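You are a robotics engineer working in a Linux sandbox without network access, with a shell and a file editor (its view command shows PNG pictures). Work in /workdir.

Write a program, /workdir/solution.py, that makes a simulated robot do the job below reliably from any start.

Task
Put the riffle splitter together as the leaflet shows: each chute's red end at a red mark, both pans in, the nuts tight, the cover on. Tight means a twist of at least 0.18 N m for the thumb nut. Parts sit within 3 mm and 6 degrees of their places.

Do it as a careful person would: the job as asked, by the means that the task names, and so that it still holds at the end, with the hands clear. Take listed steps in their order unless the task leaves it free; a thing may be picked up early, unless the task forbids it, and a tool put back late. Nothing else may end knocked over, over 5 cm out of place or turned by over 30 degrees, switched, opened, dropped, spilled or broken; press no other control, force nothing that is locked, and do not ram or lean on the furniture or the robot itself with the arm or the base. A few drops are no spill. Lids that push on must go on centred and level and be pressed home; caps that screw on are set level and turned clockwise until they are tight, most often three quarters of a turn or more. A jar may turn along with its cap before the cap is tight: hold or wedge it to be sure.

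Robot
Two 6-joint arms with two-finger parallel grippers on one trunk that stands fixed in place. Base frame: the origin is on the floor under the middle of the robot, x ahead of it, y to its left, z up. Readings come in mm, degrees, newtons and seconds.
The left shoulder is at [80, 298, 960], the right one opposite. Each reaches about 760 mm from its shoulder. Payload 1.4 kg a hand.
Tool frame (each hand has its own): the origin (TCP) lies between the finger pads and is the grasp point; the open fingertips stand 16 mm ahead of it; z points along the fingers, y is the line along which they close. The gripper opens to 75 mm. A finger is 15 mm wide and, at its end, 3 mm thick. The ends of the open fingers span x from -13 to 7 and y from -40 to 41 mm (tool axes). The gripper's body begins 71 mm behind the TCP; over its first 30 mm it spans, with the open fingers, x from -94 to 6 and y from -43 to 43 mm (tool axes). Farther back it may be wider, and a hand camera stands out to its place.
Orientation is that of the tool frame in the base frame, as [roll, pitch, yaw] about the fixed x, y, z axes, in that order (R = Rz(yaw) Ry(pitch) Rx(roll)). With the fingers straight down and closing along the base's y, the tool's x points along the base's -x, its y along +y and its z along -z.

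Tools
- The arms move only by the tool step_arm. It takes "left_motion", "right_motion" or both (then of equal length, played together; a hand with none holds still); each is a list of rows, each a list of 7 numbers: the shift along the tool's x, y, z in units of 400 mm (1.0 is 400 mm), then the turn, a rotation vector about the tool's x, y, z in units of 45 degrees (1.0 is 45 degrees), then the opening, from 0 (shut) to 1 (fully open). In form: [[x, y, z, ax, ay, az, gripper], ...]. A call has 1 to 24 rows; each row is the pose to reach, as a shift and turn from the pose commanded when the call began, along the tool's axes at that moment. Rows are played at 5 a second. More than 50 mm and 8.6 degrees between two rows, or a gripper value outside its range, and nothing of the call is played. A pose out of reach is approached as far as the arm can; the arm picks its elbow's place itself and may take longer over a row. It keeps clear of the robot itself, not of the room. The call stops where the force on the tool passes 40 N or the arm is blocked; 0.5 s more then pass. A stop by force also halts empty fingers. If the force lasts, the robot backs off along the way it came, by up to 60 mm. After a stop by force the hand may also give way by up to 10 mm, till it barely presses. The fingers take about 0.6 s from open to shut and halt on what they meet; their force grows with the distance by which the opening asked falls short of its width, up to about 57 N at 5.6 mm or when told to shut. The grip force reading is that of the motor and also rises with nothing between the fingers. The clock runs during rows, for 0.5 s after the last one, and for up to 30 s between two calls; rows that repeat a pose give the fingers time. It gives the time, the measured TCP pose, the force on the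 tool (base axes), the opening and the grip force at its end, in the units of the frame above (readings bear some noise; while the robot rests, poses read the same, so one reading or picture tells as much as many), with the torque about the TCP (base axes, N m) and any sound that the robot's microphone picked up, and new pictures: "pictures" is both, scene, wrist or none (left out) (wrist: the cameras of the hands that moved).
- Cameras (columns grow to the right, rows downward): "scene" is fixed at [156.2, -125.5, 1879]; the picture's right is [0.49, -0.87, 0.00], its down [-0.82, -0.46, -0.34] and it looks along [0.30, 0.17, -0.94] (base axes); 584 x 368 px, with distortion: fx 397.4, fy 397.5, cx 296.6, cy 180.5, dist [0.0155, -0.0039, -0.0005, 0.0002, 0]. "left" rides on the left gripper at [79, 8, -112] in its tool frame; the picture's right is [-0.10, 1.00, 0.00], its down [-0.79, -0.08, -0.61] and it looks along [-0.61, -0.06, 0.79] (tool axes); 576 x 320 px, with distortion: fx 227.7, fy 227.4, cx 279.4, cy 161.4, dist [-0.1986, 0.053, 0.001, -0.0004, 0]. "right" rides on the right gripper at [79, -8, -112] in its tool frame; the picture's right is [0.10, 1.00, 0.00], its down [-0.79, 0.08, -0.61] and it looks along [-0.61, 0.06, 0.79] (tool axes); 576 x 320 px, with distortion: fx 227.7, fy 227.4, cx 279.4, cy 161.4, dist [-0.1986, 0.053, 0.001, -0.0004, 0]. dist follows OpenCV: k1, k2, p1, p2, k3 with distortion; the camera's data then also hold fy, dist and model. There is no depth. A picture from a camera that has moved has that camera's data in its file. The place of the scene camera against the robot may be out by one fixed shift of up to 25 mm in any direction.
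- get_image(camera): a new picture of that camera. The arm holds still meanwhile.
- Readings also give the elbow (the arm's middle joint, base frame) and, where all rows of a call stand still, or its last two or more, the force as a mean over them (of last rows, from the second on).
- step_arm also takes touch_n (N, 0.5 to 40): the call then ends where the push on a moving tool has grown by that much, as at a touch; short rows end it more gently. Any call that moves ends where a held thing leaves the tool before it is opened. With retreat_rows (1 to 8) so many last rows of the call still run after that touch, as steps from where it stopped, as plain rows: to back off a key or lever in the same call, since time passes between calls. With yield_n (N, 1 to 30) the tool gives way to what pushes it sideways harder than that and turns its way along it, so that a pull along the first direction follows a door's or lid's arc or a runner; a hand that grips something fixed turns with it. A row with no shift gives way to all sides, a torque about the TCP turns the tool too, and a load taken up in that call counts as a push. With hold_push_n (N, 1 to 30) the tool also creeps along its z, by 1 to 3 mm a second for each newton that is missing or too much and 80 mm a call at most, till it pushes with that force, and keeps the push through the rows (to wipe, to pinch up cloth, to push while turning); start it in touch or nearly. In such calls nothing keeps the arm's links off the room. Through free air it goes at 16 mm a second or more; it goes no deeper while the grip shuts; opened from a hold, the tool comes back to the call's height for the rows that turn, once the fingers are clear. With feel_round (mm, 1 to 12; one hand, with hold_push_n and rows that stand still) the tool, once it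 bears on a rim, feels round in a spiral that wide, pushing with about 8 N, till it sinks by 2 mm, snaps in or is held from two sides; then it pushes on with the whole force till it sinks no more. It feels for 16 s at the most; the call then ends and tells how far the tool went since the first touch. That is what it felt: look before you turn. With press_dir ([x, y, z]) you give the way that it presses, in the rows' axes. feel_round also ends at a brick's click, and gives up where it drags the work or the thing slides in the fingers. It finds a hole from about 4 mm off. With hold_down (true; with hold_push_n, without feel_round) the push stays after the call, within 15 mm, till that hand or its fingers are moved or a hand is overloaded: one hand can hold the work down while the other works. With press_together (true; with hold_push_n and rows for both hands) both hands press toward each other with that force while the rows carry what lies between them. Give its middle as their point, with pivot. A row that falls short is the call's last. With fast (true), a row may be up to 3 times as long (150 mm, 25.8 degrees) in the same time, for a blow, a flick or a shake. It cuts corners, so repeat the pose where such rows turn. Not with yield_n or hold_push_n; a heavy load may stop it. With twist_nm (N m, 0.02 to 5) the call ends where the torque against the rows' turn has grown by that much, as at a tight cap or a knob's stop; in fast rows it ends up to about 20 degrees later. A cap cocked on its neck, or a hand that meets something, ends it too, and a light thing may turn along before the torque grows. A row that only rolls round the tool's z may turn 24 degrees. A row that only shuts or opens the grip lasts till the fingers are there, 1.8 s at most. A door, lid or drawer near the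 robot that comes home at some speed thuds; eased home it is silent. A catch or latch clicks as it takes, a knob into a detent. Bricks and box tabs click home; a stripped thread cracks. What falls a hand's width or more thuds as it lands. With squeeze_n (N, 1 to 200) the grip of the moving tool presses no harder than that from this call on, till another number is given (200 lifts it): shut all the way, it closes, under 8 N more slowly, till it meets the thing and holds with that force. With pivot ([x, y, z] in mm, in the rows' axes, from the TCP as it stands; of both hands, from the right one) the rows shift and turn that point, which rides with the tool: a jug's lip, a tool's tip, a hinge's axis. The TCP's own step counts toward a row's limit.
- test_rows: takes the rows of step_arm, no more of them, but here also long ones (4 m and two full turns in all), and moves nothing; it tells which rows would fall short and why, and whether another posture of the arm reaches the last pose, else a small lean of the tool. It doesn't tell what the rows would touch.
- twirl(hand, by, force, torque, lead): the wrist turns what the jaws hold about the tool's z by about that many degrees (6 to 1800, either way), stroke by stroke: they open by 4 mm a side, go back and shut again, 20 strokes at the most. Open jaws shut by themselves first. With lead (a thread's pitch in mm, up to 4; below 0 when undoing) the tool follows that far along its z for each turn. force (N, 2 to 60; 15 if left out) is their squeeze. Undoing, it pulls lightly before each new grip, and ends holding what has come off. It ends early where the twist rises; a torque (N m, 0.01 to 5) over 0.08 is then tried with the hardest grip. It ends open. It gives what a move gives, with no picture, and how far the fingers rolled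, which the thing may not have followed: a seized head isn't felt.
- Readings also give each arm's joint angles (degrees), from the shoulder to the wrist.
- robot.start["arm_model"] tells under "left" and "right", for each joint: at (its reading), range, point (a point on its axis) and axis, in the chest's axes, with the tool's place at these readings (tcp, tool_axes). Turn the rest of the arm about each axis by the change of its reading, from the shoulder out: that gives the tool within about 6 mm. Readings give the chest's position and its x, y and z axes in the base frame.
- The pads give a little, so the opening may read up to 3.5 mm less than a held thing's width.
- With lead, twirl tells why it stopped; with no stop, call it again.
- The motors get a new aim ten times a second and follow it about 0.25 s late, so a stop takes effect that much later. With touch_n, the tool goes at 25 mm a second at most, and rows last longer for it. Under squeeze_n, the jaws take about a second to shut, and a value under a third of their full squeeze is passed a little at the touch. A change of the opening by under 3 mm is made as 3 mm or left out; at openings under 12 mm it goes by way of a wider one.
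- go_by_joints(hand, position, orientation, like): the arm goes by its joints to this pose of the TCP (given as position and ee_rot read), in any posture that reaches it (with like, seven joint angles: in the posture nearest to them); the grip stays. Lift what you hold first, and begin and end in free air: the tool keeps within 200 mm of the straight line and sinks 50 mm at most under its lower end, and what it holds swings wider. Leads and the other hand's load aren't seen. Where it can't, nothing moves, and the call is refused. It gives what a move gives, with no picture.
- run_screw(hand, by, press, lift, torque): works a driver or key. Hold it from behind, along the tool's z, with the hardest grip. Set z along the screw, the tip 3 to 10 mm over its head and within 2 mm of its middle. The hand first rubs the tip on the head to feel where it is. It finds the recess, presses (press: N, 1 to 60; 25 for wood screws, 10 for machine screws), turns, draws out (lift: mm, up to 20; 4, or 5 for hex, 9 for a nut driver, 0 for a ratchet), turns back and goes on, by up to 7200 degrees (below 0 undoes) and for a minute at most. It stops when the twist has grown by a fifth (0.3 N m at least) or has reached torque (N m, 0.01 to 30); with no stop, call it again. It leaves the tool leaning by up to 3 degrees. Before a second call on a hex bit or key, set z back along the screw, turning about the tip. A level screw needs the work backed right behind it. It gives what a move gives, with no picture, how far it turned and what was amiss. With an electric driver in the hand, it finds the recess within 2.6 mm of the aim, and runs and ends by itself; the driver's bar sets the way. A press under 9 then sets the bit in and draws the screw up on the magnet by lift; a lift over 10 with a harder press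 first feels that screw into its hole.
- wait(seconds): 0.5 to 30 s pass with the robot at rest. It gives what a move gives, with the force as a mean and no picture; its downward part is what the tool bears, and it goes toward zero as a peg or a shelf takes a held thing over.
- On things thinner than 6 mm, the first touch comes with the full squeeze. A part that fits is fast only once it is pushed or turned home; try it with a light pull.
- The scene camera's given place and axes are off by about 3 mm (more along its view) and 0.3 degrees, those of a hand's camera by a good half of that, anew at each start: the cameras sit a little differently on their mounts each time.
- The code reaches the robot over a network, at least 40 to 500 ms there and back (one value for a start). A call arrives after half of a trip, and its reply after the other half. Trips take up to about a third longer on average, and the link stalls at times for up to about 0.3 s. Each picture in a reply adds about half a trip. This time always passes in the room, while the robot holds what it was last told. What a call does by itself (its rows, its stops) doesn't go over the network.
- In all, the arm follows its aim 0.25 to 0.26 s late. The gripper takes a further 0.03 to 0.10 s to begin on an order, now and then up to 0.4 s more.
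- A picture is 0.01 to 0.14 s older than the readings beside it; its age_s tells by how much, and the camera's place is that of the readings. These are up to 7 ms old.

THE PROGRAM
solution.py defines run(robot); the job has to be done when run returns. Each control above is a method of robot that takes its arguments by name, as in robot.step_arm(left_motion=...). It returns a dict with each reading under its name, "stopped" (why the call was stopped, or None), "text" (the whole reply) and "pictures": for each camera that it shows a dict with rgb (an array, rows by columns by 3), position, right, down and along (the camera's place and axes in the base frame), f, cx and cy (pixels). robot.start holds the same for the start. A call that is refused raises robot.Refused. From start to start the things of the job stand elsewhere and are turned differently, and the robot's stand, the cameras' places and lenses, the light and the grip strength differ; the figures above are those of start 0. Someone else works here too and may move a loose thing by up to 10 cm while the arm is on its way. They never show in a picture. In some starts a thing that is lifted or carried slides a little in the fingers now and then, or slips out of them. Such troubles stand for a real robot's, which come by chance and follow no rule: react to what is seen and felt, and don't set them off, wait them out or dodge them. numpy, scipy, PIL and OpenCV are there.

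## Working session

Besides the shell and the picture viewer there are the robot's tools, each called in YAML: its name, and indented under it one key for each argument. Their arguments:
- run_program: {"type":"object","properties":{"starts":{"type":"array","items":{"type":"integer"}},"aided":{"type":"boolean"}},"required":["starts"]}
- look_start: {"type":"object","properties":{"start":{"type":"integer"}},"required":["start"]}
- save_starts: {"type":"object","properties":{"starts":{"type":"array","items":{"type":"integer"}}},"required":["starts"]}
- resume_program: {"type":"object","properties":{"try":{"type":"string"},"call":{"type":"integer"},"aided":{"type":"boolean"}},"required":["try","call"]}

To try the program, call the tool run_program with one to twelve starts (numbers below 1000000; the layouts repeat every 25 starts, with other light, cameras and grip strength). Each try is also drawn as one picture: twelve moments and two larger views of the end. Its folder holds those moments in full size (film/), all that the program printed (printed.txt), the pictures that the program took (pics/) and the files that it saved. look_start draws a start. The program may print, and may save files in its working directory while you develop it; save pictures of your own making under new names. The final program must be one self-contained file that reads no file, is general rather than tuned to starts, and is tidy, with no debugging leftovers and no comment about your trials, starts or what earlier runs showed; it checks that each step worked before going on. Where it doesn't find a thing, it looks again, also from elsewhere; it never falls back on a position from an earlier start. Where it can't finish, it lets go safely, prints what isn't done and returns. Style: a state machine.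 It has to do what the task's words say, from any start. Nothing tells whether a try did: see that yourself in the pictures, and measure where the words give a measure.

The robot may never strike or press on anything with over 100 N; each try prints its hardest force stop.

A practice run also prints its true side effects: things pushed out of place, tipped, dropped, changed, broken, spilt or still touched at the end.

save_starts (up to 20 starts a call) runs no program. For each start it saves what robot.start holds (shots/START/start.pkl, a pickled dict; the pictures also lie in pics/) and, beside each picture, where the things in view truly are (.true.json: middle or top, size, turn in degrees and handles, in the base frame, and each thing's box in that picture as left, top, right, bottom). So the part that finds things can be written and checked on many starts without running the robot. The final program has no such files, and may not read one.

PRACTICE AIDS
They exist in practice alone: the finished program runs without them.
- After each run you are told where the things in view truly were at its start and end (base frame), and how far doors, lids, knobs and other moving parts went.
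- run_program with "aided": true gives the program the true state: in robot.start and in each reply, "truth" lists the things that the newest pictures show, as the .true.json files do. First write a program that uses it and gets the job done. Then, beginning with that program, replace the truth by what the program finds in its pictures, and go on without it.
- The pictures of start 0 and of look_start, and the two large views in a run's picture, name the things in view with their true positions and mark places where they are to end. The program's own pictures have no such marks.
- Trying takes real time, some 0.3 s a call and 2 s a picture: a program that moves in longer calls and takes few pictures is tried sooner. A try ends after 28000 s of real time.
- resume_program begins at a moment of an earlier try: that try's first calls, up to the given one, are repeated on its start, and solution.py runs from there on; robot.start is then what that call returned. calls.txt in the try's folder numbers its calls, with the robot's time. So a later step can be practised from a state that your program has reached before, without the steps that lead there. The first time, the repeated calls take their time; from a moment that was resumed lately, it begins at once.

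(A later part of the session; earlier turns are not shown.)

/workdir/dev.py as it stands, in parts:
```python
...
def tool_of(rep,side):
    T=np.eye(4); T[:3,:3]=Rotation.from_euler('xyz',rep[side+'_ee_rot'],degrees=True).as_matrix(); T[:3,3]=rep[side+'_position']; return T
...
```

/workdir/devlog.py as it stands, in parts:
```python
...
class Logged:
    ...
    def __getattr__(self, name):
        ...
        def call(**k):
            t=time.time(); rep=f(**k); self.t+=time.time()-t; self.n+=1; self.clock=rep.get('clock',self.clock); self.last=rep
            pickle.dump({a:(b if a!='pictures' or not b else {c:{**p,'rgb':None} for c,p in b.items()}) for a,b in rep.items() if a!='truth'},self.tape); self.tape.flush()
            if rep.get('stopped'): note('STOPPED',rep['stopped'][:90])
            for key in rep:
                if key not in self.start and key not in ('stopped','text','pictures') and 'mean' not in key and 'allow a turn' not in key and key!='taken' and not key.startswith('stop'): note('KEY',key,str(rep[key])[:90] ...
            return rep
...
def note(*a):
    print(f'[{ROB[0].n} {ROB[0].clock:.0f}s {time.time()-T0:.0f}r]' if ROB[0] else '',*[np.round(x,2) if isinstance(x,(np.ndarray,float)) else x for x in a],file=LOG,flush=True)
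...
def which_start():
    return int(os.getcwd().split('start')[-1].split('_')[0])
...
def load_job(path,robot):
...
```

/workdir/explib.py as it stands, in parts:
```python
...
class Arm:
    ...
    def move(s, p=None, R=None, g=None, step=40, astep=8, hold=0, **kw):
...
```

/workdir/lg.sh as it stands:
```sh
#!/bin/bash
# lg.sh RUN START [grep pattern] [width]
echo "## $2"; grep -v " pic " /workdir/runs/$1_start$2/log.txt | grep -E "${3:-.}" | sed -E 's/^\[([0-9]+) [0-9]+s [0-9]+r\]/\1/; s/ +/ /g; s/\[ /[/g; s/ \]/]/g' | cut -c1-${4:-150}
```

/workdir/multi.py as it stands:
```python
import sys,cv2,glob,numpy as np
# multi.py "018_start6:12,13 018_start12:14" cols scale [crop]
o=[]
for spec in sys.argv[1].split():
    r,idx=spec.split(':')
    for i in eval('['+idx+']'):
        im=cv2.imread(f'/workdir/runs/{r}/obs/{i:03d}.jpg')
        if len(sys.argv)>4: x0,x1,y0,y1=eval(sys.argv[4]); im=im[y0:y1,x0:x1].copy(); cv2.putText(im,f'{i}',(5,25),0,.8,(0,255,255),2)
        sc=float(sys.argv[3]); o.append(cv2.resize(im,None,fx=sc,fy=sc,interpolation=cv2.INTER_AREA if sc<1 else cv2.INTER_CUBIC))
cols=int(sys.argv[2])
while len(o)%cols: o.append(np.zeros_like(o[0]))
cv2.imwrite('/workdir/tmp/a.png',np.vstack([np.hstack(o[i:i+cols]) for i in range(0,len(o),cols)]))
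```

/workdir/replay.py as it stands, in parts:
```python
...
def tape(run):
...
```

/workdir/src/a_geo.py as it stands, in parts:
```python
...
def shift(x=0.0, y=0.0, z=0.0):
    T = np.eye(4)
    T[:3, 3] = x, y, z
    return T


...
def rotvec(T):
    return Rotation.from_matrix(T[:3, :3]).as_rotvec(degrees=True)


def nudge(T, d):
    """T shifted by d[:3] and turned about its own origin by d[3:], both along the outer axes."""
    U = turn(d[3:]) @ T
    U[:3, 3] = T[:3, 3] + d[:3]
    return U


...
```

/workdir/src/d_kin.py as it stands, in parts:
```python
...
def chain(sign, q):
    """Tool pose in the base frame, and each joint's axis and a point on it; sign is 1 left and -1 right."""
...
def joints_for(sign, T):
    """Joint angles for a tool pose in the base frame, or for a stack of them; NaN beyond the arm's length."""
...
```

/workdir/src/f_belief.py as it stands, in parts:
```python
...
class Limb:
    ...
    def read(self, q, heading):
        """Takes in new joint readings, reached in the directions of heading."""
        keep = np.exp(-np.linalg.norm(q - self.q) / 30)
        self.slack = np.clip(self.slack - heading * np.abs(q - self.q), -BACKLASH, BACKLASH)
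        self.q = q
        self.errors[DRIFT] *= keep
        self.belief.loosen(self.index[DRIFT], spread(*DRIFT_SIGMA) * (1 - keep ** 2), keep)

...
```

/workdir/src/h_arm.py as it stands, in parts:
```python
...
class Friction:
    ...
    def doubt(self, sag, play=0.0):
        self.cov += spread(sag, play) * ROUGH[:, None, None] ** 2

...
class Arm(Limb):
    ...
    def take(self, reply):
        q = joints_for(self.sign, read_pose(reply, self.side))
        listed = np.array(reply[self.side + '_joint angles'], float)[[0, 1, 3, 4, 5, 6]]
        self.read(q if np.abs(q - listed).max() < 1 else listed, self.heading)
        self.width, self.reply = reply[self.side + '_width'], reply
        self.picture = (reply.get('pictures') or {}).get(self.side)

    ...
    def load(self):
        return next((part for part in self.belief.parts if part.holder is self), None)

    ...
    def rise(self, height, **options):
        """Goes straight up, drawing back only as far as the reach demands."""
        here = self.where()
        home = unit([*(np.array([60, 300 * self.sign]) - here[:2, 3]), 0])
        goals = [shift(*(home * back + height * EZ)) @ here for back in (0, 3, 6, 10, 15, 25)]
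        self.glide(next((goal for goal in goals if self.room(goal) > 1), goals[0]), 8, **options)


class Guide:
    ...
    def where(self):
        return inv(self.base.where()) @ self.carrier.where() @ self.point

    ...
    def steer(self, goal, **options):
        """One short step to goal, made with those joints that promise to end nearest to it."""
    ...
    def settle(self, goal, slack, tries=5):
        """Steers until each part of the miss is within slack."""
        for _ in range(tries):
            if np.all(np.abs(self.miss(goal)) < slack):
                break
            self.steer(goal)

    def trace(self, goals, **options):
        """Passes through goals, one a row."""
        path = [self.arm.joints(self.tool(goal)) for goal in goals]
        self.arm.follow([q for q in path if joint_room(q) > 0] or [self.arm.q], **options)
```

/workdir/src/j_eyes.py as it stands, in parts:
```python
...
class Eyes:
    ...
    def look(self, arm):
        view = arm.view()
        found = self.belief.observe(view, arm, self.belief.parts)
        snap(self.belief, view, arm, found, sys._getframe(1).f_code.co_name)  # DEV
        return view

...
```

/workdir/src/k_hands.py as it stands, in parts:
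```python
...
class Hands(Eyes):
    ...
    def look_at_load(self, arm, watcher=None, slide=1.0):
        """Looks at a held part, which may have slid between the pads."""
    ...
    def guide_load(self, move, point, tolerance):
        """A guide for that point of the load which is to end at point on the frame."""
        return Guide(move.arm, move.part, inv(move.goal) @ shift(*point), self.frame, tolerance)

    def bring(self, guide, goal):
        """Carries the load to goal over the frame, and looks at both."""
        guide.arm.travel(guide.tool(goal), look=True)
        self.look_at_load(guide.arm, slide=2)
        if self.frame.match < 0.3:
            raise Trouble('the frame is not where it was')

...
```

```bash
cd /workdir && cat > t39.py <<'E'
exec(open('/workdir/rp.py').read())
M=[]
for r in (0,3,12,19):
    st=sorted({int(x[:4]) for x in os.listdir(f'runs/018_start{r}/states')}); bad=set()
    for m in pickle.load(open(f'tmp/moves_018_start{r}.pkl','rb')):
        seg=max(s for s in st if s<m['n'])
        if m['free'] and (np.abs(m['want']-m['q']).max()>2.5 or np.abs(m['c']-m['q']).max()>3.8): bad.add(seg)
        M.append(dict(m,run=r,seg=seg))
    M=[m for m in M if not(m['run']==r and m['seg'] in bad)]
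    print(r,len(bad),len(st))
pickle.dump(M,open('tmp/moves_ok.pkl','wb'))
M=[m for m in M if m['free']]
print(len(M))
for lo,hi in ((27,50),(50,65),(65,80),(80,130)):
    S=[m for m in M if lo<m['q'][2]<hi and np.abs(m['want']-m['q0']).max()<8]
    e=np.array([m['q']-m['want'] for m in S]); asked=np.array([np.abs(m['want']-m['q0'])>.03 for m in S])
    cart=np.array([gap(chain(SIGN[m['side']],m['want'])[0],chain(SIGN[m['side']],m['q'])[0]) for m in S])
    print(lo,hi,len(S),'asked rms',np.sqrt((e**2*asked).sum(0)/asked.sum(0)),'unasked',np.sqrt((e**2*~asked).sum(0)/(~asked).sum(0)),'cart',np.sqrt((cart**2).mean(0)))
    for j in (1,2,3):
        mv=[m for m in S if abs(m['q'][j]-m['q0'][j])>.3]
        print('   j',j,[ (s,float(np.round(np.mean(l),2)),float(np.round(np.std(l),2)),len(l)) for s in (1,-1) for l in [[m['c'][j]-m['q'][j] for m in mv if (m['q'][j]-m['q0'][j])*s>0]]])
np.set_printoptions(precision=1)
for m in [m for m in M if m['run']==3 and m['n']>660][:22]: print(m['n'],m['name'][:6],m['rows'],'dc',(m['c']-m['c0'])[1:4],'want',(m['want']-m['q0'])[1:4],'got',(m['q']-m['q0'])[1:4],'lag',(m['c']-m['q'])[1:4])
E
python t39.py | sed 's/  */ /g'
```

```text
0 0 99
3 0 54
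12 1 50
19 12 86
938
27 50 58 asked rms [0.12 0.35 0.76 0.56 0.17 0.12] unasked [0.05 0.3 0.42 0.41 0.1 0.11] cart [1.67 0.91 3.73 0.24 0.54 0.14]
 j 1 [(1, 1.04, 0.26, 14), (-1, -1.47, 0.34, 17)]
 j 2 [(1, 0.17, 0.52, 32), (-1, 0.2, 0.65, 9)]
 j 3 [(1, -0.17, 0.4, 8), (-1, -0.3, 0.45, 31)]
50 65 142 asked rms [0.1 0.35 0.55 0.57 0.31 0.21] unasked [0.07 0.15 0.34 0.35 0.22 0.17] cart [1.78 1.44 3.05 0.46 0.48 0.2 ]
 j 1 [(1, 1.03, 0.3, 53), (-1, -1.68, 0.94, 39)]
 j 2 [(1, 0.57, 0.49, 21), (-1, -0.66, 0.48, 58)]
 j 3 [(1, 0.38, 0.49, 48), (-1, -1.06, 0.61, 42)]
65 80 293 asked rms [0.13 0.27 0.46 0.45 0.24 0.23] unasked [0.07 0.16 0.41 0.39 0.2 0.17] cart [1.54 1.1 2.44 0.31 0.39 0.2 ]
 j 1 [(1, 0.91, 0.31, 62), (-1, -2.27, 0.49, 83)]
 j 2 [(1, 0.45, 0.48, 92), (-1, -0.83, 0.52, 52)]
 j 3 [(1, 0.14, 0.6, 51), (-1, -1.57, 0.64, 129)]
80 130 131 asked rms [0.12 0.35 0.37 0.46 0.33 0.23] unasked [0.1 0.12 0.3 0.33 0.22 0.18] cart [1.96 1.44 3.11 0.45 0.49 0.25]
 j 1 [(1, 0.87, 0.31, 42), (-1, -1.69, 0.33, 29)]
 j 2 [(1, 0.6, 0.31, 34), (-1, -0.9, 0.28, 36)]
 j 3 [(1, 0.62, 0.45, 36), (-1, -1.38, 0.75, 58)]
661 glide 5 dc [-4.2 -5.6 7.2] want [-1.7 -5.7 7.4] got [-1.4 -5.5 7.2] lag [-1.8 -0.9 0.8]
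668 travel 13 dc [ -2.1 -27.4 29.9] want [ -5.5 -27.4 30.9] got [ -5. -27.6 31.9] lag [ 0.9 -1.7 -1.3]
669 steer 10 dc [-3.9 6.8 -5.6] want [-1.1 5.6 -5.9] got [-0.7 4.5 -5.2] lag [-2.4 0.6 -1.7]
670 steer 5 dc [-0.6 2.5 -2.1] want [-0.6 2.7 -2.3] got [-0.5 2.5 -2. ] lag [-2.5 0.6 -1.7]
671 steer 1 dc [ 0. 0. -0.1] want [ 0. 0. -0.2] got [-0.3 0.6 -0.5] lag [-2.2 0. -1.3]
673 steer 8 dc [ 3.2 -6.4 6.6] want [ 0.6 -3.9 4.8] got [ 1.3 -4.4 5.2] lag [ 0.6 -1.4 0.1]
674 steer 1 dc [ 0.4 -0.5 0. ] want [ 0.4 -0.4 0. ] got [ 0.4 -0.5 0.1] lag [ 0.7 -1.3 -0. ]
676 steer 5 dc [-4.7 0. 0. ] want [-1.5 0. 0. ] got [-1.6 1.6 -1.6] lag [-2.1 -0.1 -1.3]
677 steer 2 dc [-0.3 0. -0.1] want [-0.2 0. -0.1] got [-0.3 0.1 -0.1] lag [-2.1 -0.2 -1.3]
679 steer 7 dc [ 0. -4.9 5.8] want [ 0. -2.6 3.8] got [ 0. -2.1 3.3] lag [-1.4 -1.9 0.4]
681 steer 4 dc [-4.7 0. 0. ] want [-1.1 0. 0. ] got [-0.9 0.2 -0.1] lag [-2.3 -1. -0.6]
682 steer 1 dc [ 3.3 -1. 0. ] want [ 0.3 -0.3 0. ] got [ 0.3 -0.4 0.1] lag [ 0.7 -1.6 -0.7]
684 steer 5 dc [-4.4 0. 3.7] want [-1.3 0. 1.9] got [-1.6 1.9 0.8] lag [-1.9 0. 0.6]
685 steer 2 dc [-0.3 0. -2.6] want [-0.2 0. -0.6] got [-0.1 0. -0.6] lag [-2.2 -0. -1.4]
686 steer 2 dc [-0.2 0. -0.2] want [-0.2 0. -0.2] got [-0.2 -0.1 -0.2] lag [-2.1 0. -1.4]
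687 steer 2 dc [0. 0.1 0. ] want [0. 0.1 0. ] got [ 0. -0. 0.1] lag [-2.2 0.2 -1.4]
688 steer 2 dc [0. 0.1 0. ] want [0. 0.1 0. ] got [-0.2 0.3 -0.2] lag [-2. -0.1 -1.2]
691 glide 5 dc [-0.9 -9.6 8.6] want [-0.1 -8. 8.1] got [-0.4 -8.1 7.2] lag [ 1. -1.5 1.2]
697 travel 1 dc [-4.2 5.7 -5.6] want [-1.6 3.6 -4.1] got [-0.7 3. -3. ] lag [-2.5 0.6 -1.9]
698 steer 10 dc [-1.4 5.3 -5.6] want [-1.4 5.3 -5.7] got [-1.3 5.1 -5.5] lag [-2.5 0.8 -2. ]
699 steer 3 dc [ 0. 1.2 -1.3] want [ 0. 1.4 -1.4] got [-0.2 1.7 -1.8] lag [-2.3 0.4 -1.5]
701 steer 4 dc [-2.4 -0. 0. ] want [-1.3 0.4 0. ] got [-1.6 0.8 -0.8] lag [-2. 0.1 -1.5]
```

```bash
cd /workdir && cat > t40.py <<'E'
exec(open('/workdir/rp.py').read())
from scipy.optimize import least_squares
M=pickle.load(open('tmp/moves_ok.pkl','rb'))
for r in (3,12,0):
  T=tape(f'018_start{r}')
  for side in ('left','right'):
    S=[m for m in M if m['run']==r and m['side']==side and m['free'] and m['n']<680 and m['load'] in (None,'chute','nut')]
    sg=SIGN[side]; P0=tool_of(T[0],side)
    C=np.array([chain(sg,m['c'])[0] for m in S]); Q=np.array([m['q'] for m in S]); H=np.array([m['head'] for m in S])
    ok=np.array([(m['q']-m['q0'])*m['head']>.3 for m in S]) & (np.abs(np.array([m['want']-m['q0'] for m in S]))>.3)
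    def res(d,full=False):
        lag=joints_for(sg,nudge(P0,d)@inv(P0)@C)-Q; out=[]; co=[]
        for j in range(6):
            A=np.c_[np.ones(len(S)),H[:,j]][ok[:,j]]; b=np.nan_to_num(lag[ok[:,j],j]); c=np.linalg.lstsq(A,b,rcond=None)[0]; out.append(b-A@c); co.append(c)
        if full: return np.array([o.std() for o in out]),np.array(co).T
        return np.r_[np.concatenate(out),d*np.array([.03]*3+[.2]*3)]
    s=least_squares(res,np.zeros(6),loss='soft_l1',f_scale=.4)
    print(r,side,len(S),'to nominal',gap(P0,shift(*P0[:3,3])@DOWN)[3:],'fit',s.x); print('   before',res(np.zeros(6),1)[0],'after',res(s.x,1)[0],'sag',res(s.x,1)[1][0],'play',res(s.x,1)[1][1])
E
python t40.py | sed 's/  */ /g'
```

```text
3 left 99 to nominal [-0.5 0.2 0.4] fit [-1.15 -0.22 -1.01 0.5 0.55 0.05]
 before [0.12 0.22 0.4 0.33 0.15 0.18] after [0.12 0.22 0.41 0.32 0.13 0.16] sag [ 0.07 -0.05 0.13 0.08 0.3 0.06] play [0.26 1.45 0.89 0.83 0.71 0.61]
3 right 72 to nominal [ 0.4 -0.6 0.8] fit [ 0.25 1.13 -5.17 -0.38 1.05 -0.11]
 before [0.1 0.25 0.32 0.34 0.15 0.19] after [0.08 0.25 0.31 0.3 0.12 0.18] sag [-0. 1.11 -0.06 -0.53 0.15 0.07] play [0.27 1.32 0.68 0.82 0.62 0.81]
12 left 153 to nominal [-0.2 -0.1 -0.6] fit [-1.1 -1.57 1.01 0.83 0.7 0.03]
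 before [0.12 0.31 0.39 0.46 0.3 0.18] after [0.11 0.25 0.42 0.38 0.19 0.17] sag [ 0.27 0.61 -0.29 -0.19 0.59 0.16] play [0.29 1.48 0.74 0.8 0.89 0.54]
12 right 40 to nominal [-0.6 -0.3 -0.8] fit [-0.92 -0.04 -2.28 -0.59 -0.16 -0.08]
 before [0.06 0.35 0.33 0.31 0.13 0.16] after [0.07 0.28 0.35 0.27 0.12 0.16] sag [ 0.02 -0.31 0.28 -0.42 0.61 -0.14] play [0.37 1.28 0.62 0.81 0.75 0.63]
0 left 155 to nominal [ 0.3 -0.1 0.4] fit [-0.85 -0.77 3.39 0.38 0.45 0.08]
 before [0.15 0.3 0.36 0.41 0.2 0.19] after [0.16 0.27 0.36 0.39 0.2 0.17] sag [ 0.07 0.02 -0.78 0.69 0.32 0.23] play [0.31 1.37 0.81 0.56 0.64 0.65]
0 right 9 to nominal [ 0.3 -0.9 0.5] fit [-1.39 -3.01 2.72 0.07 0.23 0.33]
 before [0.03 0.1 0.21 0.35 0.11 0.03] after [0.02 0.12 0.19 0.26 0.02 0.03] sag [ 0.04 -1.13 0.54 0.21 -0.25 -0.26] play [0.04 1.12 0.69 0.62 0.41 0.45]
```

```bash
cd /workdir && ls runs | sed 's/_start.*//' | sort | uniq -c | tr '\n' ' '; grep -lE "slipped|left the tool|thud" runs/*/log.txt runs/*/printed.txt 2>/dev/null | tr '\n' ' '; echo; for s in 3 12 19; do ./lg.sh 018 $s "TROUBLE|STOPPED|KEY|GONE" 130; done
```

```text
      1 003       1 004       1 005       3 006       1 007       3 008       2 009       1 010       4 011       7 012       8 013       2 014       4 015      12 016      12 017       5 018       1 tmp runs/011_start0/log.txt runs/012_start2/log.txt runs/013_start0/log.txt runs/013_start12/log.txt runs/013_start2/log.txt runs/013_start20/log.txt runs/018_start0/log.txt 
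## 3
75 TROUBLE the pan has been moved
97 TROUBLE the near pan is not in its seat
98 GONE
139 GONE
212 GONE
691 TROUBLE the cover is not in its seat
## 12
19 GONE
19 TROUBLE the pan is not where it was
61 TROUBLE the near pan is not in its seat
163 GONE
163 GONE
206 TROUBLE the chute does not go into its slot
311 TROUBLE the chute has been moved
405 TROUBLE the hopper is not in its seat
## 19
17 GONE
17 TROUBLE the pan is not where it was
62 TROUBLE the near pan is not in its seat
64 GONE
287 STOPPED stopped in row 7 (left hand): the arm was blocked; the commanded pose is now the measured 
287 KEY stops so far 1
287 KEY stopped in row 7 (left hand) the arm was blocked; the commanded pose is now the measured one
287 TROUBLE the left arm stopped: stopped in row 7 (left hand): the arm was blocked; the commanded pose is now the measured one
288 KEY stops so far 1
289 KEY stops so far 1
290 KEY stops so far 1
291 KEY stops so far 1
292 KEY stops so far 1
293 KEY stops so far 1
294 KEY stops so far 1
295 KEY stops so far 1
296 KEY stops so far 1
297 KEY stops so far 1
298 KEY stops so far 1
299 KEY stops so far 1
300 KEY stops so far 1
301 STOPPED stopped in row 22 (left hand): the arm was blocked; the commanded pose is now the measured
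301 KEY stops so far 2
301 KEY stopped in row 22 (left hand) the arm was blocked; the commanded pose is now the measured one
301 TROUBLE the left arm stopped: stopped in row 22 (left hand): the arm was blocked; the commanded pose is now the measured one
302 KEY stops so far 2
303 KEY stops so far 2
304 KEY stops so far 2
305 KEY stops so far 2
306 KEY stops so far 2
307 KEY stops so far 2
308 KEY stops so far 2
309 KEY stops so far 2
310 KEY stops so far 2
311 KEY stops so far 2
312 KEY stops so far 2
313 KEY stops so far 2
314 KEY stops so far 2
315 KEY stops so far 2
316 KEY stops so far 2
317 KEY stops so far 2
318 KEY stops so far 2
319 KEY stops so far 2
320 KEY stops so far 2
321 KEY stops so far 2
322 KEY stops so far 2
323 KEY stops so far 2
324 KEY stops so far 2
325 KEY stops so far 2
326 KEY stops so far 2
327 KEY stops so far 2
328 KEY stops so far 2
329 KEY stops so far 2
330 KEY stops so far 2
331 KEY stops so far 2
332 KEY stops so far 2
333 KEY stops so far 2
334 KEY stops so far 2
335 KEY stops so far 2
336 KEY stops so far 2
337 KEY stops so far 2
338 KEY stops so far 2
339 KEY stops so far 2
340 KEY stops so far 2
341 KEY stops so far 2
342 KEY stops so far 2
343 KEY stops so far 2
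344 KEY stops so far 2
345 KEY stops so far 2
346 KEY stops so far 2
347 KEY stops so far 2
348 KEY stops so far 2
349 KEY stops so far 2
350 KEY stops so far 2
351 KEY stops so far 2
352 KEY stops so far 2
353 KEY stops so far 2
353 TROUBLE the chute does not go into its slot
354 KEY stops so far 2
355 KEY stops so far 2
356 KEY stops so far 2
357 KEY stops so far 2
358 KEY stops so far 2
359 KEY stops so far 2
360 KEY stops so far 2
361 KEY stops so far 2
362 KEY stops so far 2
363 KEY stops so far 2
364 KEY stops so far 2
365 KEY stops so far 2
366 KEY stops so far 2
367 KEY stops so far 2
368 KEY stops so far 2
369 KEY stops so far 2
370 KEY stops so far 2
371 KEY stops so far 2
372 KEY stops so far 2
373 KEY stops so far 2
374 KEY stops so far 2
375 KEY stops so far 2
376 KEY stops so far 2
377 KEY stops so far 2
378 KEY stops so far 2
379 KEY stops so far 2
380 KEY stops so far 2
381 KEY stops so far 2
382 KEY stops so far 2
383 KEY stops so far 2
384 KEY stops so far 2
385 KEY stops so far 2
386 KEY stops so far 2
387 KEY stops so far 2
388 KEY stops so far 2
389 KEY stops so far 2
390 KEY stops so far 2
391 KEY stops so far 2
392 KEY stops so far 2
392 TROUBLE the chute does not go into its slot
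393 KEY stops so far 2
394 KEY stops so far 2
395 KEY stops so far 2
396 KEY stops so far 2
397 KEY stops so far 2
398 KEY stops so far 2
399 KEY stops so far 2
400 KEY stops so far 2
401 KEY stops so far 2
402 KEY stops so far 2
403 KEY stops so far 2
404 KEY stops so far 2
405 KEY stops so far 2
406 KEY stops so far 2
407 KEY stops so far 2
408 KEY stops so far 2
409 KEY stops so far 2
410 KEY stops so far 2
411 KEY stops so far 2
412 KEY stops so far 2
413 KEY stops so far 2
414 KEY stops so far 2
415 KEY stops so far 2
416 KEY stops so far 2
417 KEY stops so far 2
418 KEY stops so far 2
419 KEY stops so far 2
420 KEY stops so far 2
421 KEY stops so far 2
422 KEY stops so far 2
423 KEY stops so far 2
424 KEY stops so far 2
425 KEY stops so far 2
426 KEY stops so far 2
427 KEY stops so far 2
428 KEY stops so far 2
429 KEY stops so far 2
430 KEY stops so far 2
431 KEY stops so far 2
432 KEY stops so far 2
432 TROUBLE the chute does not go into its slot
433 KEY stops so far 2
434 KEY stops so far 2
435 KEY stops so far 2
436 KEY stops so far 2
437 KEY stops so far 2
438 KEY stops so far 2
439 KEY stops so far 2
440 KEY stops so far 2
441 KEY stops so far 2
442 KEY stops so far 2
443 KEY stops so far 2
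444 KEY stops so far 2
445 KEY stops so far 2
446 KEY stops so far 2
447 KEY stops so far 2
448 KEY stops so far 2
448 TROUBLE the chute 10 is not in its seat
449 KEY stops so far 2
450 KEY stops so far 2
451 KEY stops so far 2
452 KEY stops so far 2
453 KEY stops so far 2
454 KEY stops so far 2
455 KEY stops so far 2
456 KEY stops so far 2
457 KEY stops so far 2
458 KEY stops so far 2
459 KEY stops so far 2
460 KEY stops so far 2
461 KEY stops so far 2
461 TROUBLE the fingers missed the chute
462 KEY stops so far 2
463 KEY stops so far 2
464 KEY stops so far 2
465 KEY stops so far 2
466 KEY stops so far 2
467 KEY stops so far 2
468 KEY stops so far 2
469 KEY stops so far 2
470 KEY stops so far 2
471 KEY right hand out of reach, approached as far as the arm can row 1 (row 1: the arm can't take that pose from this posture; sh
471 KEY stops so far 2
471 TROUBLE the right arm stopped: out of reach
472 KEY stops so far 2
473 KEY stops so far 2
474 KEY stops so far 2
475 KEY stops so far 2
476 KEY stops so far 2
477 KEY stops so far 2
478 KEY stops so far 2
479 KEY stops so far 2
480 KEY stops so far 2
481 KEY stops so far 2
482 KEY stops so far 2
482 TROUBLE the fingers missed the chute
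483 KEY stops so far 2
484 KEY stops so far 2
485 KEY stops so far 2
486 KEY stops so far 2
487 KEY stops so far 2
488 KEY stops so far 2
489 KEY stops so far 2
490 KEY stops so far 2
490 TROUBLE the fingers missed the chute
491 KEY stops so far 2
492 KEY stops so far 2
492 TROUBLE the chute has been moved
493 KEY stops so far 2
494 KEY stops so far 2
494 TROUBLE the chute has been moved
495 KEY stops so far 2
496 KEY stops so far 2
496 TROUBLE the chute has been moved
497 KEY stops so far 2
498 KEY stops so far 2
499 KEY stops so far 2
500 KEY stops so far 2
501 KEY stops so far 2
502 KEY stops so far 2
503 KEY stops so far 2
504 KEY stops so far 2
505 KEY stops so far 2
506 KEY stops so far 2
507 KEY stops so far 2
508 KEY stops so far 2
509 KEY stops so far 2
510 KEY stops so far 2
511 KEY stops so far 2
512 KEY stops so far 2
513 KEY stops so far 2
514 KEY stops so far 2
515 KEY stops so far 2
515 GONE
515 TROUBLE the chute is not where it was
516 KEY stops so far 2
517 KEY stops so far 2
518 KEY stops so far 2
518 TROUBLE the chute has been moved
519 KEY stops so far 2
520 KEY stops so far 2
521 KEY stops so far 2
522 KEY stops so far 2
523 KEY stops so far 2
524 KEY stops so far 2
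525 KEY stops so far 2
526 KEY stops so far 2
527 KEY stops so far 2
528 KEY stops so far 2
529 KEY stops so far 2
530 KEY stops so far 2
531 KEY stops so far 2
532 KEY stops so far 2
533 KEY stops so far 2
534 KEY stops so far 2
535 KEY stops so far 2
536 KEY stops so far 2
537 KEY stops so far 2
538 KEY stops so far 2
539 KEY stops so far 2
540 KEY stops so far 2
541 KEY stops so far 2
542 KEY stops so far 2
543 KEY stops so far 2
544 KEY stops so far 2
545 KEY stops so far 2
546 KEY stops so far 2
547 KEY stops so far 2
548 KEY stops so far 2
549 KEY stops so far 2
550 KEY stops so far 2
551 KEY stops so far 2
552 KEY stops so far 2
553 KEY stops so far 2
554 KEY stops so far 2
555 KEY stops so far 2
556 KEY stops so far 2
557 KEY stops so far 2
558 KEY stops so far 2
559 KEY stops so far 2
560 KEY stops so far 2
561 KEY stops so far 2
562 KEY stops so far 2
563 KEY stops so far 2
564 KEY stops so far 2
565 KEY stops so far 2
566 KEY stops so far 2
567 KEY stops so far 2
568 KEY stops so far 2
569 KEY stops so far 2
570 KEY stops so far 2
571 KEY stops so far 2
572 KEY stops so far 2
573 KEY stops so far 2
574 KEY stops so far 2
574 TROUBLE the hopper has been moved
575 KEY stops so far 2
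576 KEY stops so far 2
577 KEY stops so far 2
578 KEY stops so far 2
579 KEY stops so far 2
580 KEY stops so far 2
581 KEY stops so far 2
582 KEY stops so far 2
583 KEY stops so far 2
584 KEY stops so far 2
584 TROUBLE the fingers missed the hopper
585 KEY stops so far 2
586 KEY stops so far 2
586 GONE
586 TROUBLE the hopper is not where it was
587 KEY stops so far 2
588 KEY stops so far 2
589 KEY stops so far 2
590 KEY stops so far 2
591 KEY stops so far 2
592 KEY stops so far 2
593 KEY stops so far 2
594 KEY stops so far 2
595 KEY stops so far 2
596 KEY stops so far 2
597 KEY stops so far 2
598 KEY stops so far 2
599 KEY stops so far 2
600 KEY stops so far 2
601 KEY stops so far 2
602 KEY stops so far 2
603 KEY stops so far 2
604 KEY stops so far 2
605 KEY stops so far 2
606 KEY stops so far 2
607 KEY stops so far 2
608 KEY stops so far 2
609 KEY stops so far 2
611 KEY stops so far 2
613 KEY stops so far 2
615 KEY stops so far 2
617 KEY stops so far 2
619 KEY stops so far 2
620 KEY stops so far 2
622 KEY stops so far 2
623 KEY stops so far 2
624 KEY stops so far 2
625 TROUBLE the hopper is not in its seat
626 KEY stops so far 2
627 KEY stops so far 2
628 KEY stops so far 2
629 KEY stops so far 2
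630 KEY stops so far 2
631 KEY stops so far 2
632 KEY stops so far 2
633 KEY stops so far 2
634 KEY stops so far 2
635 KEY stops so far 2
636 KEY stops so far 2
637 KEY stops so far 2
638 KEY stops so far 2
639 KEY stops so far 2
640 KEY stops so far 2
642 KEY stops so far 2
644 KEY stops so far 2
645 KEY stops so far 2
647 KEY stops so far 2
648 KEY stops so far 2
649 KEY stops so far 2
652 KEY stops so far 2
654 KEY stops so far 2
656 KEY stops so far 2
658 KEY stops so far 2
659 KEY stops so far 2
660 KEY stops so far 2
662 KEY stops so far 2
663 KEY stops so far 2
664 KEY stops so far 2
666 KEY stops so far 2
667 KEY stops so far 2
668 KEY stops so far 2
669 KEY stops so far 2
670 KEY stops so far 2
671 KEY stops so far 2
672 KEY stops so far 2
673 KEY stops so far 2
674 KEY stops so far 2
675 KEY stops so far 2
676 KEY stops so far 2
677 KEY stops so far 2
678 KEY stops so far 2
679 KEY stops so far 2
680 KEY stops so far 2
681 KEY stops so far 2
682 KEY stops so far 2
683 KEY stops so far 2
684 KEY stops so far 2
685 KEY stops so far 2
686 KEY stops so far 2
687 KEY stops so far 2
688 KEY stops so far 2
689 KEY stops so far 2
690 KEY stops so far 2
691 KEY stops so far 2
692 KEY stops so far 2
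693 KEY stops so far 2
694 KEY stops so far 2
695 KEY stops so far 2
696 KEY stops so far 2
697 KEY stops so far 2
698 KEY stops so far 2
699 KEY stops so far 2
700 KEY stops so far 2
701 KEY stops so far 2
702 KEY stops so far 2
703 KEY stops so far 2
704 KEY stops so far 2
705 KEY stops so far 2
706 KEY stops so far 2
707 KEY stops so far 2
708 KEY stops so far 2
709 KEY stops so far 2
710 KEY stops so far 2
711 KEY stops so far 2
712 KEY stops so far 2
713 KEY stops so far 2
714 KEY stops so far 2
715 KEY stops so far 2
716 KEY stops so far 2
717 KEY stops so far 2
718 KEY stops so far 2
719 KEY stops so far 2
720 KEY stops so far 2
721 KEY stops so far 2
722 KEY stops so far 2
723 KEY stops so far 2
724 KEY stops so far 2
725 KEY stops so far 2
726 KEY stops so far 2
727 KEY stops so far 2
728 KEY stops so far 2
729 KEY stops so far 2
730 KEY stops so far 2
731 KEY stops so far 2
732 KEY stops so far 2
733 KEY stops so far 2
734 KEY stops so far 2
735 KEY stops so far 2
736 KEY stops so far 2
737 KEY stops so far 2
738 KEY stops so far 2
739 KEY stops so far 2
740 KEY stops so far 2
741 KEY stops so far 2
742 KEY stops so far 2
743 KEY stops so far 2
744 KEY stops so far 2
745 KEY stops so far 2
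746 KEY stops so far 2
747 KEY stops so far 2
748 KEY stops so far 2
749 KEY stops so far 2
750 KEY stops so far 2
751 KEY stops so far 2
752 KEY stops so far 2
753 KEY stops so far 2
754 KEY stops so far 2
755 KEY stops so far 2
756 KEY stops so far 2
757 KEY stops so far 2
758 KEY stops so far 2
759 KEY stops so far 2
760 KEY stops so far 2
761 KEY stops so far 2
762 KEY stops so far 2
763 KEY stops so far 2
764 KEY stops so far 2
765 KEY stops so far 2
766 KEY stops so far 2
767 KEY stops so far 2
768 KEY stops so far 2
769 KEY stops so far 2
770 KEY stops so far 2
771 KEY stops so far 2
772 KEY stops so far 2
773 KEY stops so far 2
774 KEY stops so far 2
775 KEY stops so far 2
776 KEY stops so far 2
777 KEY stops so far 2
778 KEY stops so far 2
779 KEY stops so far 2
780 KEY stops so far 2
781 KEY stops so far 2
782 KEY stops so far 2
783 KEY stops so far 2
784 KEY stops so far 2
785 KEY stops so far 2
786 KEY stops so far 2
787 KEY stops so far 2
788 KEY stops so far 2
789 KEY stops so far 2
790 KEY stops so far 2
791 KEY stops so far 2
792 KEY stops so far 2
793 KEY stops so far 2
794 KEY stops so far 2
795 KEY stops so far 2
796 KEY stops so far 2
797 KEY stops so far 2
798 KEY stops so far 2
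799 KEY stops so far 2
800 KEY stops so far 2
801 KEY stops so far 2
802 KEY stops so far 2
803 KEY stops so far 2
804 KEY stops so far 2
805 KEY stops so far 2
806 KEY stops so far 2
807 KEY stops so far 2
808 KEY stops so far 2
809 KEY stops so far 2
810 KEY stops so far 2
811 KEY stops so far 2
812 KEY stops so far 2
813 KEY stops so far 2
814 KEY stops so far 2
815 KEY stops so far 2
816 KEY stops so far 2
817 KEY stops so far 2
818 KEY stops so far 2
819 KEY stops so far 2
820 KEY stops so far 2
821 KEY stops so far 2
822 KEY stops so far 2
823 KEY stops so far 2
824 KEY stops so far 2
825 KEY stops so far 2
826 KEY stops so far 2
827 KEY stops so far 2
828 KEY stops so far 2
829 KEY stops so far 2
830 KEY stops so far 2
831 KEY stops so far 2
832 KEY stops so far 2
833 KEY stops so far 2
834 KEY stops so far 2
835 KEY stops so far 2
836 KEY stops so far 2
837 KEY stops so far 2
838 KEY stops so far 2
839 KEY stops so far 2
840 KEY stops so far 2
841 KEY stops so far 2
842 KEY stops so far 2
843 KEY stops so far 2
844 KEY stops so far 2
845 KEY stops so far 2
846 KEY stops so far 2
847 KEY stops so far 2
848 KEY stops so far 2
849 KEY stops so far 2
850 KEY stops so far 2
851 KEY stops so far 2
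852 KEY stops so far 2
853 KEY stops so far 2
854 KEY stops so far 2
855 KEY stops so far 2
856 KEY stops so far 2
857 KEY stops so far 2
858 KEY stops so far 2
859 KEY stops so far 2
860 KEY stops so far 2
861 KEY stops so far 2
862 KEY stops so far 2
863 KEY stops so far 2
864 KEY stops so far 2
865 KEY stops so far 2
866 KEY stops so far 2
867 KEY stops so far 2
868 KEY stops so far 2
869 KEY stops so far 2
870 KEY stops so far 2
871 KEY stops so far 2
872 KEY stops so far 2
873 KEY stops so far 2
874 KEY stops so far 2
875 KEY stops so far 2
876 KEY stops so far 2
877 KEY stops so far 2
878 KEY stops so far 2
879 KEY stops so far 2
880 KEY stops so far 2
881 KEY stops so far 2
882 KEY stops so far 2
883 KEY stops so far 2
884 KEY stops so far 2
885 KEY stops so far 2
886 KEY stops so far 2
887 KEY stops so far 2
888 KEY stops so far 2
889 KEY stops so far 2
890 KEY stops so far 2
891 KEY stops so far 2
892 KEY stops so far 2
893 KEY stops so far 2
894 KEY stops so far 2
895 KEY stops so far 2
896 KEY stops so far 2
897 KEY stops so far 2
898 KEY stops so far 2
899 KEY stops so far 2
900 KEY stops so far 2
901 KEY stops so far 2
902 KEY stops so far 2
903 KEY stops so far 2
904 KEY stops so far 2
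905 KEY stops so far 2
906 KEY stops so far 2
907 KEY stops so far 2
908 KEY stops so far 2
909 KEY stops so far 2
910 KEY stops so far 2
911 KEY stops so far 2
912 KEY stops so far 2
913 KEY stops so far 2
914 KEY stops so far 2
915 KEY stops so far 2
916 KEY stops so far 2
917 KEY stops so far 2
918 KEY stops so far 2
919 KEY stops so far 2
920 KEY stops so far 2
921 KEY stops so far 2
922 KEY stops so far 2
923 KEY stops so far 2
924 KEY stops so far 2
925 KEY stops so far 2
926 KEY stops so far 2
927 KEY stops so far 2
928 KEY stops so far 2
929 KEY stops so far 2
930 KEY stops so far 2
931 KEY stops so far 2
932 KEY stops so far 2
933 KEY stops so far 2
934 KEY stops so far 2
935 KEY stops so far 2
936 KEY stops so far 2
937 KEY stops so far 2
938 KEY stops so far 2
939 KEY stops so far 2
940 KEY stops so far 2
941 KEY stops so far 2
942 KEY stops so far 2
943 KEY stops so far 2
944 KEY stops so far 2
945 KEY stops so far 2
946 KEY stops so far 2
947 KEY stops so far 2
948 KEY stops so far 2
949 KEY stops so far 2
950 KEY stops so far 2
951 KEY stops so far 2
952 KEY stops so far 2
953 KEY stops so far 2
954 KEY stops so far 2
955 KEY stops so far 2
956 KEY stops so far 2
957 KEY stops so far 2
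958 KEY stops so far 2
959 KEY stops so far 2
960 KEY stops so far 2
961 KEY stops so far 2
962 KEY stops so far 2
963 KEY stops so far 2
964 KEY stops so far 2
965 KEY stops so far 2
966 KEY stops so far 2
967 KEY stops so far 2
968 KEY stops so far 2
969 KEY stops so far 2
970 KEY stops so far 2
971 KEY stops so far 2
972 KEY stops so far 2
973 KEY stops so far 2
974 KEY stops so far 2
975 KEY stops so far 2
976 KEY stops so far 2
977 KEY stops so far 2
978 KEY stops so far 2
979 KEY stops so far 2
980 KEY stops so far 2
981 KEY stops so far 2
982 KEY stops so far 2
983 KEY stops so far 2
984 KEY stops so far 2
985 KEY stops so far 2
986 KEY stops so far 2
987 KEY stops so far 2
988 KEY stops so far 2
989 KEY stops so far 2
990 KEY stops so far 2
991 KEY stops so far 2
992 KEY stops so far 2
993 KEY stops so far 2
994 KEY stops so far 2
995 KEY stops so far 2
996 KEY stops so far 2
997 KEY stops so far 2
998 KEY stops so far 2
999 KEY stops so far 2
1000 KEY stops so far 2
1001 KEY stops so far 2
1002 KEY stops so far 2
1003 KEY stops so far 2
1004 KEY stops so far 2
1005 KEY stops so far 2
1006 KEY stops so far 2
```

```bash
cd /workdir && cat > lg.sh <<'E'
#!/bin/bash
# lg.sh RUN START [grep pattern] [width] [from] [to] [max lines]
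echo "## $2"; grep -vE " pic |stops so far|KEY stopped in" /workdir/runs/$1_start$2/log.txt | grep -E "${3:-.}" | sed -E 's/^\[([0-9]+) [0-9]+s [0-9]+r\]/\1/; s/ +/ /g; s/\[ /[/g; s/ \]/]/g' | awk -v a=${5:-0} -v b=${6:-99999} '$1+0>=a && $1+0<=b' | cut -c1-${4:-150} | head -${7:-50}
E
sed -i "s/and not key.startswith('stop')/and not key.lstrip().startswith('stop')/" devlog.py; grep -c "startswith('stop')" devlog.py; ./lg.sh 018 19 . 120 276 330; cat > t35.py <<'E'
exec(open('/workdir/rp.py').read())
np.set_printoptions(precision=1)
T=tape('018_start19')
for n in list(range(285,290))+list(range(299,304)): print(n,T[n]['clock'],T[n]['left_position'],qof(T[n],'left'),T[n]['left_contact_force'],'R',T[n]['right_position'])
print(T[287]['stopped'], [k for k in T[287] if k not in T[0]])
E
python t35.py
```

```text
1
## 19
277 dip [-8.4 6.8 -22.9 1.1 -1.1 -0.8]
278 held [0.6 0.3 -3.6 0.3 -0.5 -0.1] 17 0.65
283 dip [-6. 3. -19. -0.2 3. -0.5]
284 held [1.6 0.3 -3.4 0.2 -1.5 -0.1] 17 0.53
287 STOPPED stopped in row 7 (left hand): the arm was blocked; the commanded pose is now the measured 
287 TROUBLE the left arm stopped: stopped in row 7 (left hand): the arm was blocked; the commanded pose is now the measu
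287 == RECOVER
288 == CHOOSE
288 MOVE chute [470. -67. 112.] left to chute 10 cost 0.3 lean 31 along 0.0
288 == FIT
289 held [2.4 0.3 -2.9 0.2 -1.2 -0.1] 21 0.62
299 dip [-19.1 -8. 4.7 -1.4 1.7 -1.9]
301 STOPPED stopped in row 22 (left hand): the arm was blocked; the commanded pose is now the measured
301 TROUBLE the left arm stopped: stopped in row 22 (left hand): the arm was blocked; the commanded pose is now the meas
301 == RECOVER
302 == CHOOSE
302 MOVE chute [471. -53. 106.] left to chute 10 cost 0.6 lean 31 along 0.0
302 == FIT
303 held [1.8 0.3 -1.3 0.2 -1.4 -0.1] 8 0.62
314 dip [-12.4 3. -19.5 0.3 3.2 -0.7]
315 held [3.8 0.3 0.1 0.3 -3. -0.1] 13 0.62
320 dip [-13.3 5.5 -21. 0.3 -0.4 -0.4]
321 held [3.8 0.3 0.3 0.3 -3.1 -0.1] 17 0.29
326 dip [-0.2 -3.6 -4.7 -0.3 1.3 -0.1]
328 level [-2.6 -1.8 -10.7 -0.1 5.2 -0.6]
329 held [3.6 0.3 0.2 0.3 -3.1 -0.2] 18 0.33
285 737.2 [469.4, -56.8, 901.9] [ 46.2  44.1  65.6  40.9 116.4  40.1] [-4.6, 0.7, 18.5] R [249.5, -417.6, 1007.4]
286 739.4 [468.5, -55.3, 899.5] [ 46.2  44.1  65.9  41.  116.4  40.1] [-2.4, -1.1, 21.5] R [249.5, -417.6, 1007.4]
287 741.9 [472.0, -59.3, 907.5] [ 46.1  43.8  65.2  40.6 116.3  40.4] [0.3, -1.9, 2.6] R [249.6, -417.5, 1007.4]
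288 744.3 [459.1, -57.9, 903.4] [ 46.7  46.2  60.2  48.3 115.6  42. ] [-3.0, 1.4, 10.6] R [249.6, -417.5, 1007.4]
289 745.6 [459.0, -55.7, 905.9] [ 46.6  42.8  66.2  43.  115.5  41.7] [5.2, -12.2, 3.0] R [249.6, -417.5, 1007.4]
299 771.1 [486.5, -43.8, 877.0] [ 45.   45.7  69.5  34.3 120.   39.7] [-1.8, -6.3, 12.6] R [249.6, -417.6, 1007.4]
300 774.1 [483.1, -43.5, 879.8] [ 45.3  43.3  73.8  30.7 120.   39.8] [9.8, -12.0, 0.9] R [249.6, -417.6, 1007.4]
301 779.5 [489.2, -48.0, 882.5] [ 44.1  48.   62.9  40.4 116.7  41. ] [0.2, 0.6, -0.4] R [249.7, -417.5, 1007.4]
302 781.8 [465.5, -46.2, 900.7] [ 44.7  48.1  56.5  52.3 113.2  41.3] [-3.0, -0.3, -4.3] R [249.7, -417.5, 1007.4]
303 783.9 [471.2, 1.1, 903.4] [ 43.8  43.6  65.4  49.8 123.5  38.2] [5.8, -6.5, 0.7] R [249.7, -417.6, 1007.4]
stopped in row 7 (left hand): the arm was blocked; the commanded pose is now the measured one ["left joints allow a turn about the tool's z of", 'stops so far', 'stopped in row 7 (left hand)']
```

```bash
cd /workdir && ./lg.sh 018 19 . 120 255 277; grep -E "^\[2(6[5-9]|7[0-9]|8[0-9]) .* pic" runs/018_start19/log.txt | sed -E 's/ch:[0-9]+\/[0-9.]+ ?//g' | cut -c1-100; N=$(grep -E "^\[278 .* pic" runs/018_start19/log.txt | awk '{print $5}'); python multi.py "018_start19:$((N-1)),$N" 2 0.75
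```

```text
## 19
258 take [1.3 0.5 2.1 0.3 0.3 0.] width 13.0 59 0.71
259 held [-0.8 0.3 -2.4 0.3 0.4 -0.2] 39 0.77
259 == FIT
260 held [-2. 0.2 -2.6 0.2 1. -0.2] 17 0.71
265 dip [-16.1 7.4 -22.9 1. -0.9 -1.]
266 held [-1.1 0.2 -3.5 0.2 0.7 -0.2] 16 0.56
271 dip [-10.6 4.5 -22.1 1.9 4.8 -1.2]
272 held [-0.6 0.3 -3.5 0.2 0.4 -0.1] 17 0.53
277 dip [-8.4 6.8 -22.9 1.1 -1.1 -0.8]
[266 692s 897r] pic 107 look_at_load fr:106/0.83 co:72/1.00 nu:15/0.87 nu:16/0.94 pa:4/1.00 
[272 706s 929r] pic 108 look_at_load fr:103/0.83 co:71/0.99 nu:15/0.80 nu:16/0.81 
[278 721s 956r] pic 109 look_at_load fr:107/0.87 co:70/1.00 nu:15/0.87 nu:16/0.88 
[284 734s 981r] pic 110 look_at_load fr:103/0.83 co:69/1.00 nu:15/0.87 nu:16/0.88 
[289 746s 1002r] pic 111 look_at_load fr:141/0.74 ho:7/0.71 co:69/0.97 nu:15/0.93 nu:16/1.00 
```

View /workdir/tmp/a.png

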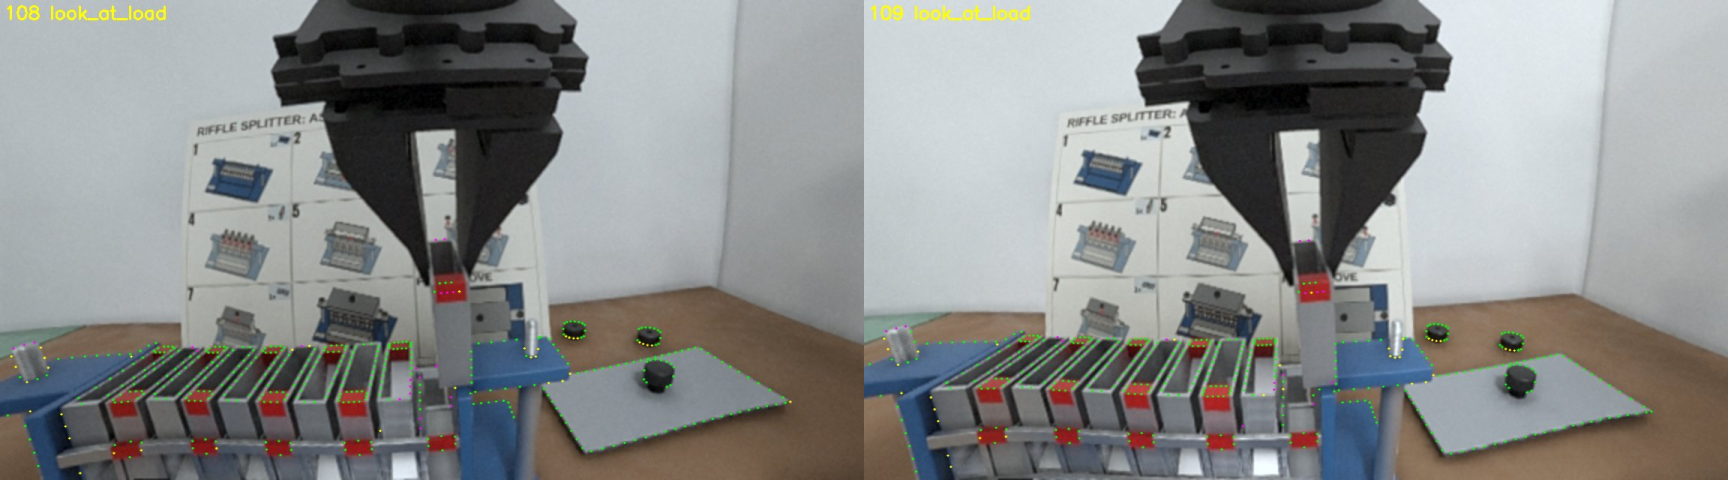

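```bash
cd /workdir && cp solution.py sol_full.py && ls runs/018_start3/states | grep -E "FIT" | tail -6 | tr '\n' ' '; cat > solution.py <<'E'
exec(open('/workdir/dev.py').read()); exec(open('/workdir/devlog.py').read())
dump_job=lambda *a:None
def feel(arm,radius,force):
    d=(arm.where()[:3,:3].T@-EZ).tolist(); q0=arm.q.copy(); z0=arm.where()[:3,3]
    rep=arm.robot.step_arm(**{arm.side+'_motion':[[0,0,0,0,0,0,0]]*2},hold_push_n=force,feel_round=radius,press_dir=d,pictures='wrist')
    arm.take(rep); note('FEEL',rep['stopped'],{k:str(v)[:300] for k,v in rep.items() if k not in arm.robot.start and k not in('text','pictures') and 'allow a turn' not in k},arm.where()[:3,3]-z0,rep[arm.side+'_contact_force'])
    arm.command=arm.q.copy(); arm.friction.mean[:]=0; arm.friction.doubt(4)
def wiggle(guide,goal,radius):
    t=np.linspace(0,1,23)
    guide.trace([shift(radius*np.sqrt(k)*np.cos(k*5*np.pi),radius*np.sqrt(k)*np.sin(k*5*np.pi))@goal for k in t[:-2]]+[goal],free=False,look=True)
def trial(J,guide,at,over,down,offsets,radius):
    arm=guide.arm
    for how in ('wiggle','feel'):
        for x,y in offsets:
            guide.steer(at(over+4,x,y),look=True); J.look(arm)
            guide.settle(at(over,x,y),(1,1,2.5,2,2,8),3)
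            guide.steer(at(down+(0 if how=='wiggle' else 6),x,y),free=False); note(how,x,y,'touch',guide.where()[:3,3])
            if how=='feel': feel(arm,radius+2,8)
            else: wiggle(guide,at(down,x,y),radius)
            J.look_at_load(arm,slide=.1); note('   -> ',guide.where()[:3,3],rotvec(guide.where()))
            w=arm.where(); arm.rise(22); note('   rose',arm.where()[:3,3]-w[:3,3],'lag',arm.command-arm.q)
def run(robot):
    robot=ROB[0]=Logged(robot); st=which_start()
    try:
        J=load_job('/workdir/runs/018_start%d/states/%s_FIT.pkl'%(st,{0:'0342',3:'0667'}[st]),robot); move=J.move
        for a in J.arms: a.reply=robot.start
        if st==0:
            guide=J.guide_load(move,move.goal[:3,3],(.45,.45,1.5,1.5,1.5,4)); at=lambda z,x=0,y=0:shift(x,move.goal[1,3]+y,z)
            J.bring(guide,at(160)); trial(J,guide,at,135,120,((0,0),(2.5,0),(0,2.5),(-2.5,0),(0,-2.5)),4)
        else:
            guide=J.guide_load(move,move.goal[:3,3],(.5,.5,1.5,.5,.8,.4)); at=lambda z,x=0,y=0:shift(x,y,z)
            J.bring(guide,at(COVER_SEAT+HOVER)); trial(J,guide,at,COVER_SEAT+13,COVER_SEAT-3,((0,0),(3,0),(0,3),(-3,0),(0,-3)),5)
    except Exception:
        import traceback; note('CRASH',traceback.format_exc()); print('CRASH')
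E
```

```text
0317_FIT.pkl 0332_FIT.pkl 0396_FIT.pkl 0542_FIT.pkl 0667_FIT.pkl 0696_FIT.pkl 
```

resume_program:
  try: "018_start0"
  call: 342

```text
start 0: the program ran to its end; ended at 1108 s after 65 calls; force stops 0; side effects: xr nut1 is still touched; picture: runs/019_start0/film.png
truly, at the start (base frame, mm): splitter frame middle [513.0, 34.0, 805.0], turned -92.0 degrees; chute middle [364.0, 160.0, 765.0], turned 175.0 degrees; chute middle [380.0, 222.0, 765.0], turned 85.0 degrees; chute middle [379.0, 289.0, 765.0], turned 72.0 degrees; chute middle [384.0, 345.0, 765.0], turned -109.0 degrees; chute middle [411.0, 417.0, 765.0], turned 94.0 degrees; chute middle [481.0, 234.0, 765.0], turned -176.0 degrees; chute middle [478.0, 283.0, 765.0], turned 90.0 degrees; chute middle [454.0, 326.0, 765.0], turned -119.0 degrees; chute middle [475.0, 378.0, 765.0], turned -83.0 degrees; chute middle [457.0, 470.0, 765.0], turned 115.0 degrees; catch pan middle [551.0, 309.0, 761.0], turned -91.0 degrees; catch pan middle [698.0, 376.0, 761.0], turned -119.0 degrees; hopper middle [422.0, -292.0, 763.0], turned 91.0 degrees; dust cover middle [564.0, -236.0, 756.0], turned -91.0 degrees; thumb nut middle [672.0, -215.0, 748.0], turned 116.0 degrees
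truly, at the end (base frame, mm): splitter frame middle [513.0, 34.0, 805.0], turned -93.0 degrees; chute middle [513.0, 44.0, 827.0], turned -92.0 degrees; chute middle [511.0, -11.0, 827.0], turned 88.0 degrees; chute middle [510.0, -47.0, 827.0], turned 87.0 degrees; chute middle [516.0, 115.0, 827.0], turned -92.0 degrees; chute middle [516.0, 97.0, 827.0], turned 88.0 degrees; chute middle [512.0, 7.0, 827.0], turned -92.0 degrees; chute middle [512.0, 26.0, 827.0], turned 87.0 degrees; chute middle [514.0, 79.0, 827.0], turned -93.0 degrees; chute middle [509.0, -29.0, 827.0], turned -92.0 degrees; chute middle [515.0, 61.0, 827.0], turned 88.0 degrees; catch pan middle [574.0, 30.0, 769.0], turned -93.0 degrees; catch pan middle [451.0, 37.0, 769.0], turned -93.0 degrees; hopper middle [514.0, 35.0, 876.0], turned 87.0 degrees; dust cover middle [564.0, -236.0, 756.0], turned -91.0 degrees; thumb nut middle [672.0, -215.0, 748.0], turned 116.0 degrees
```

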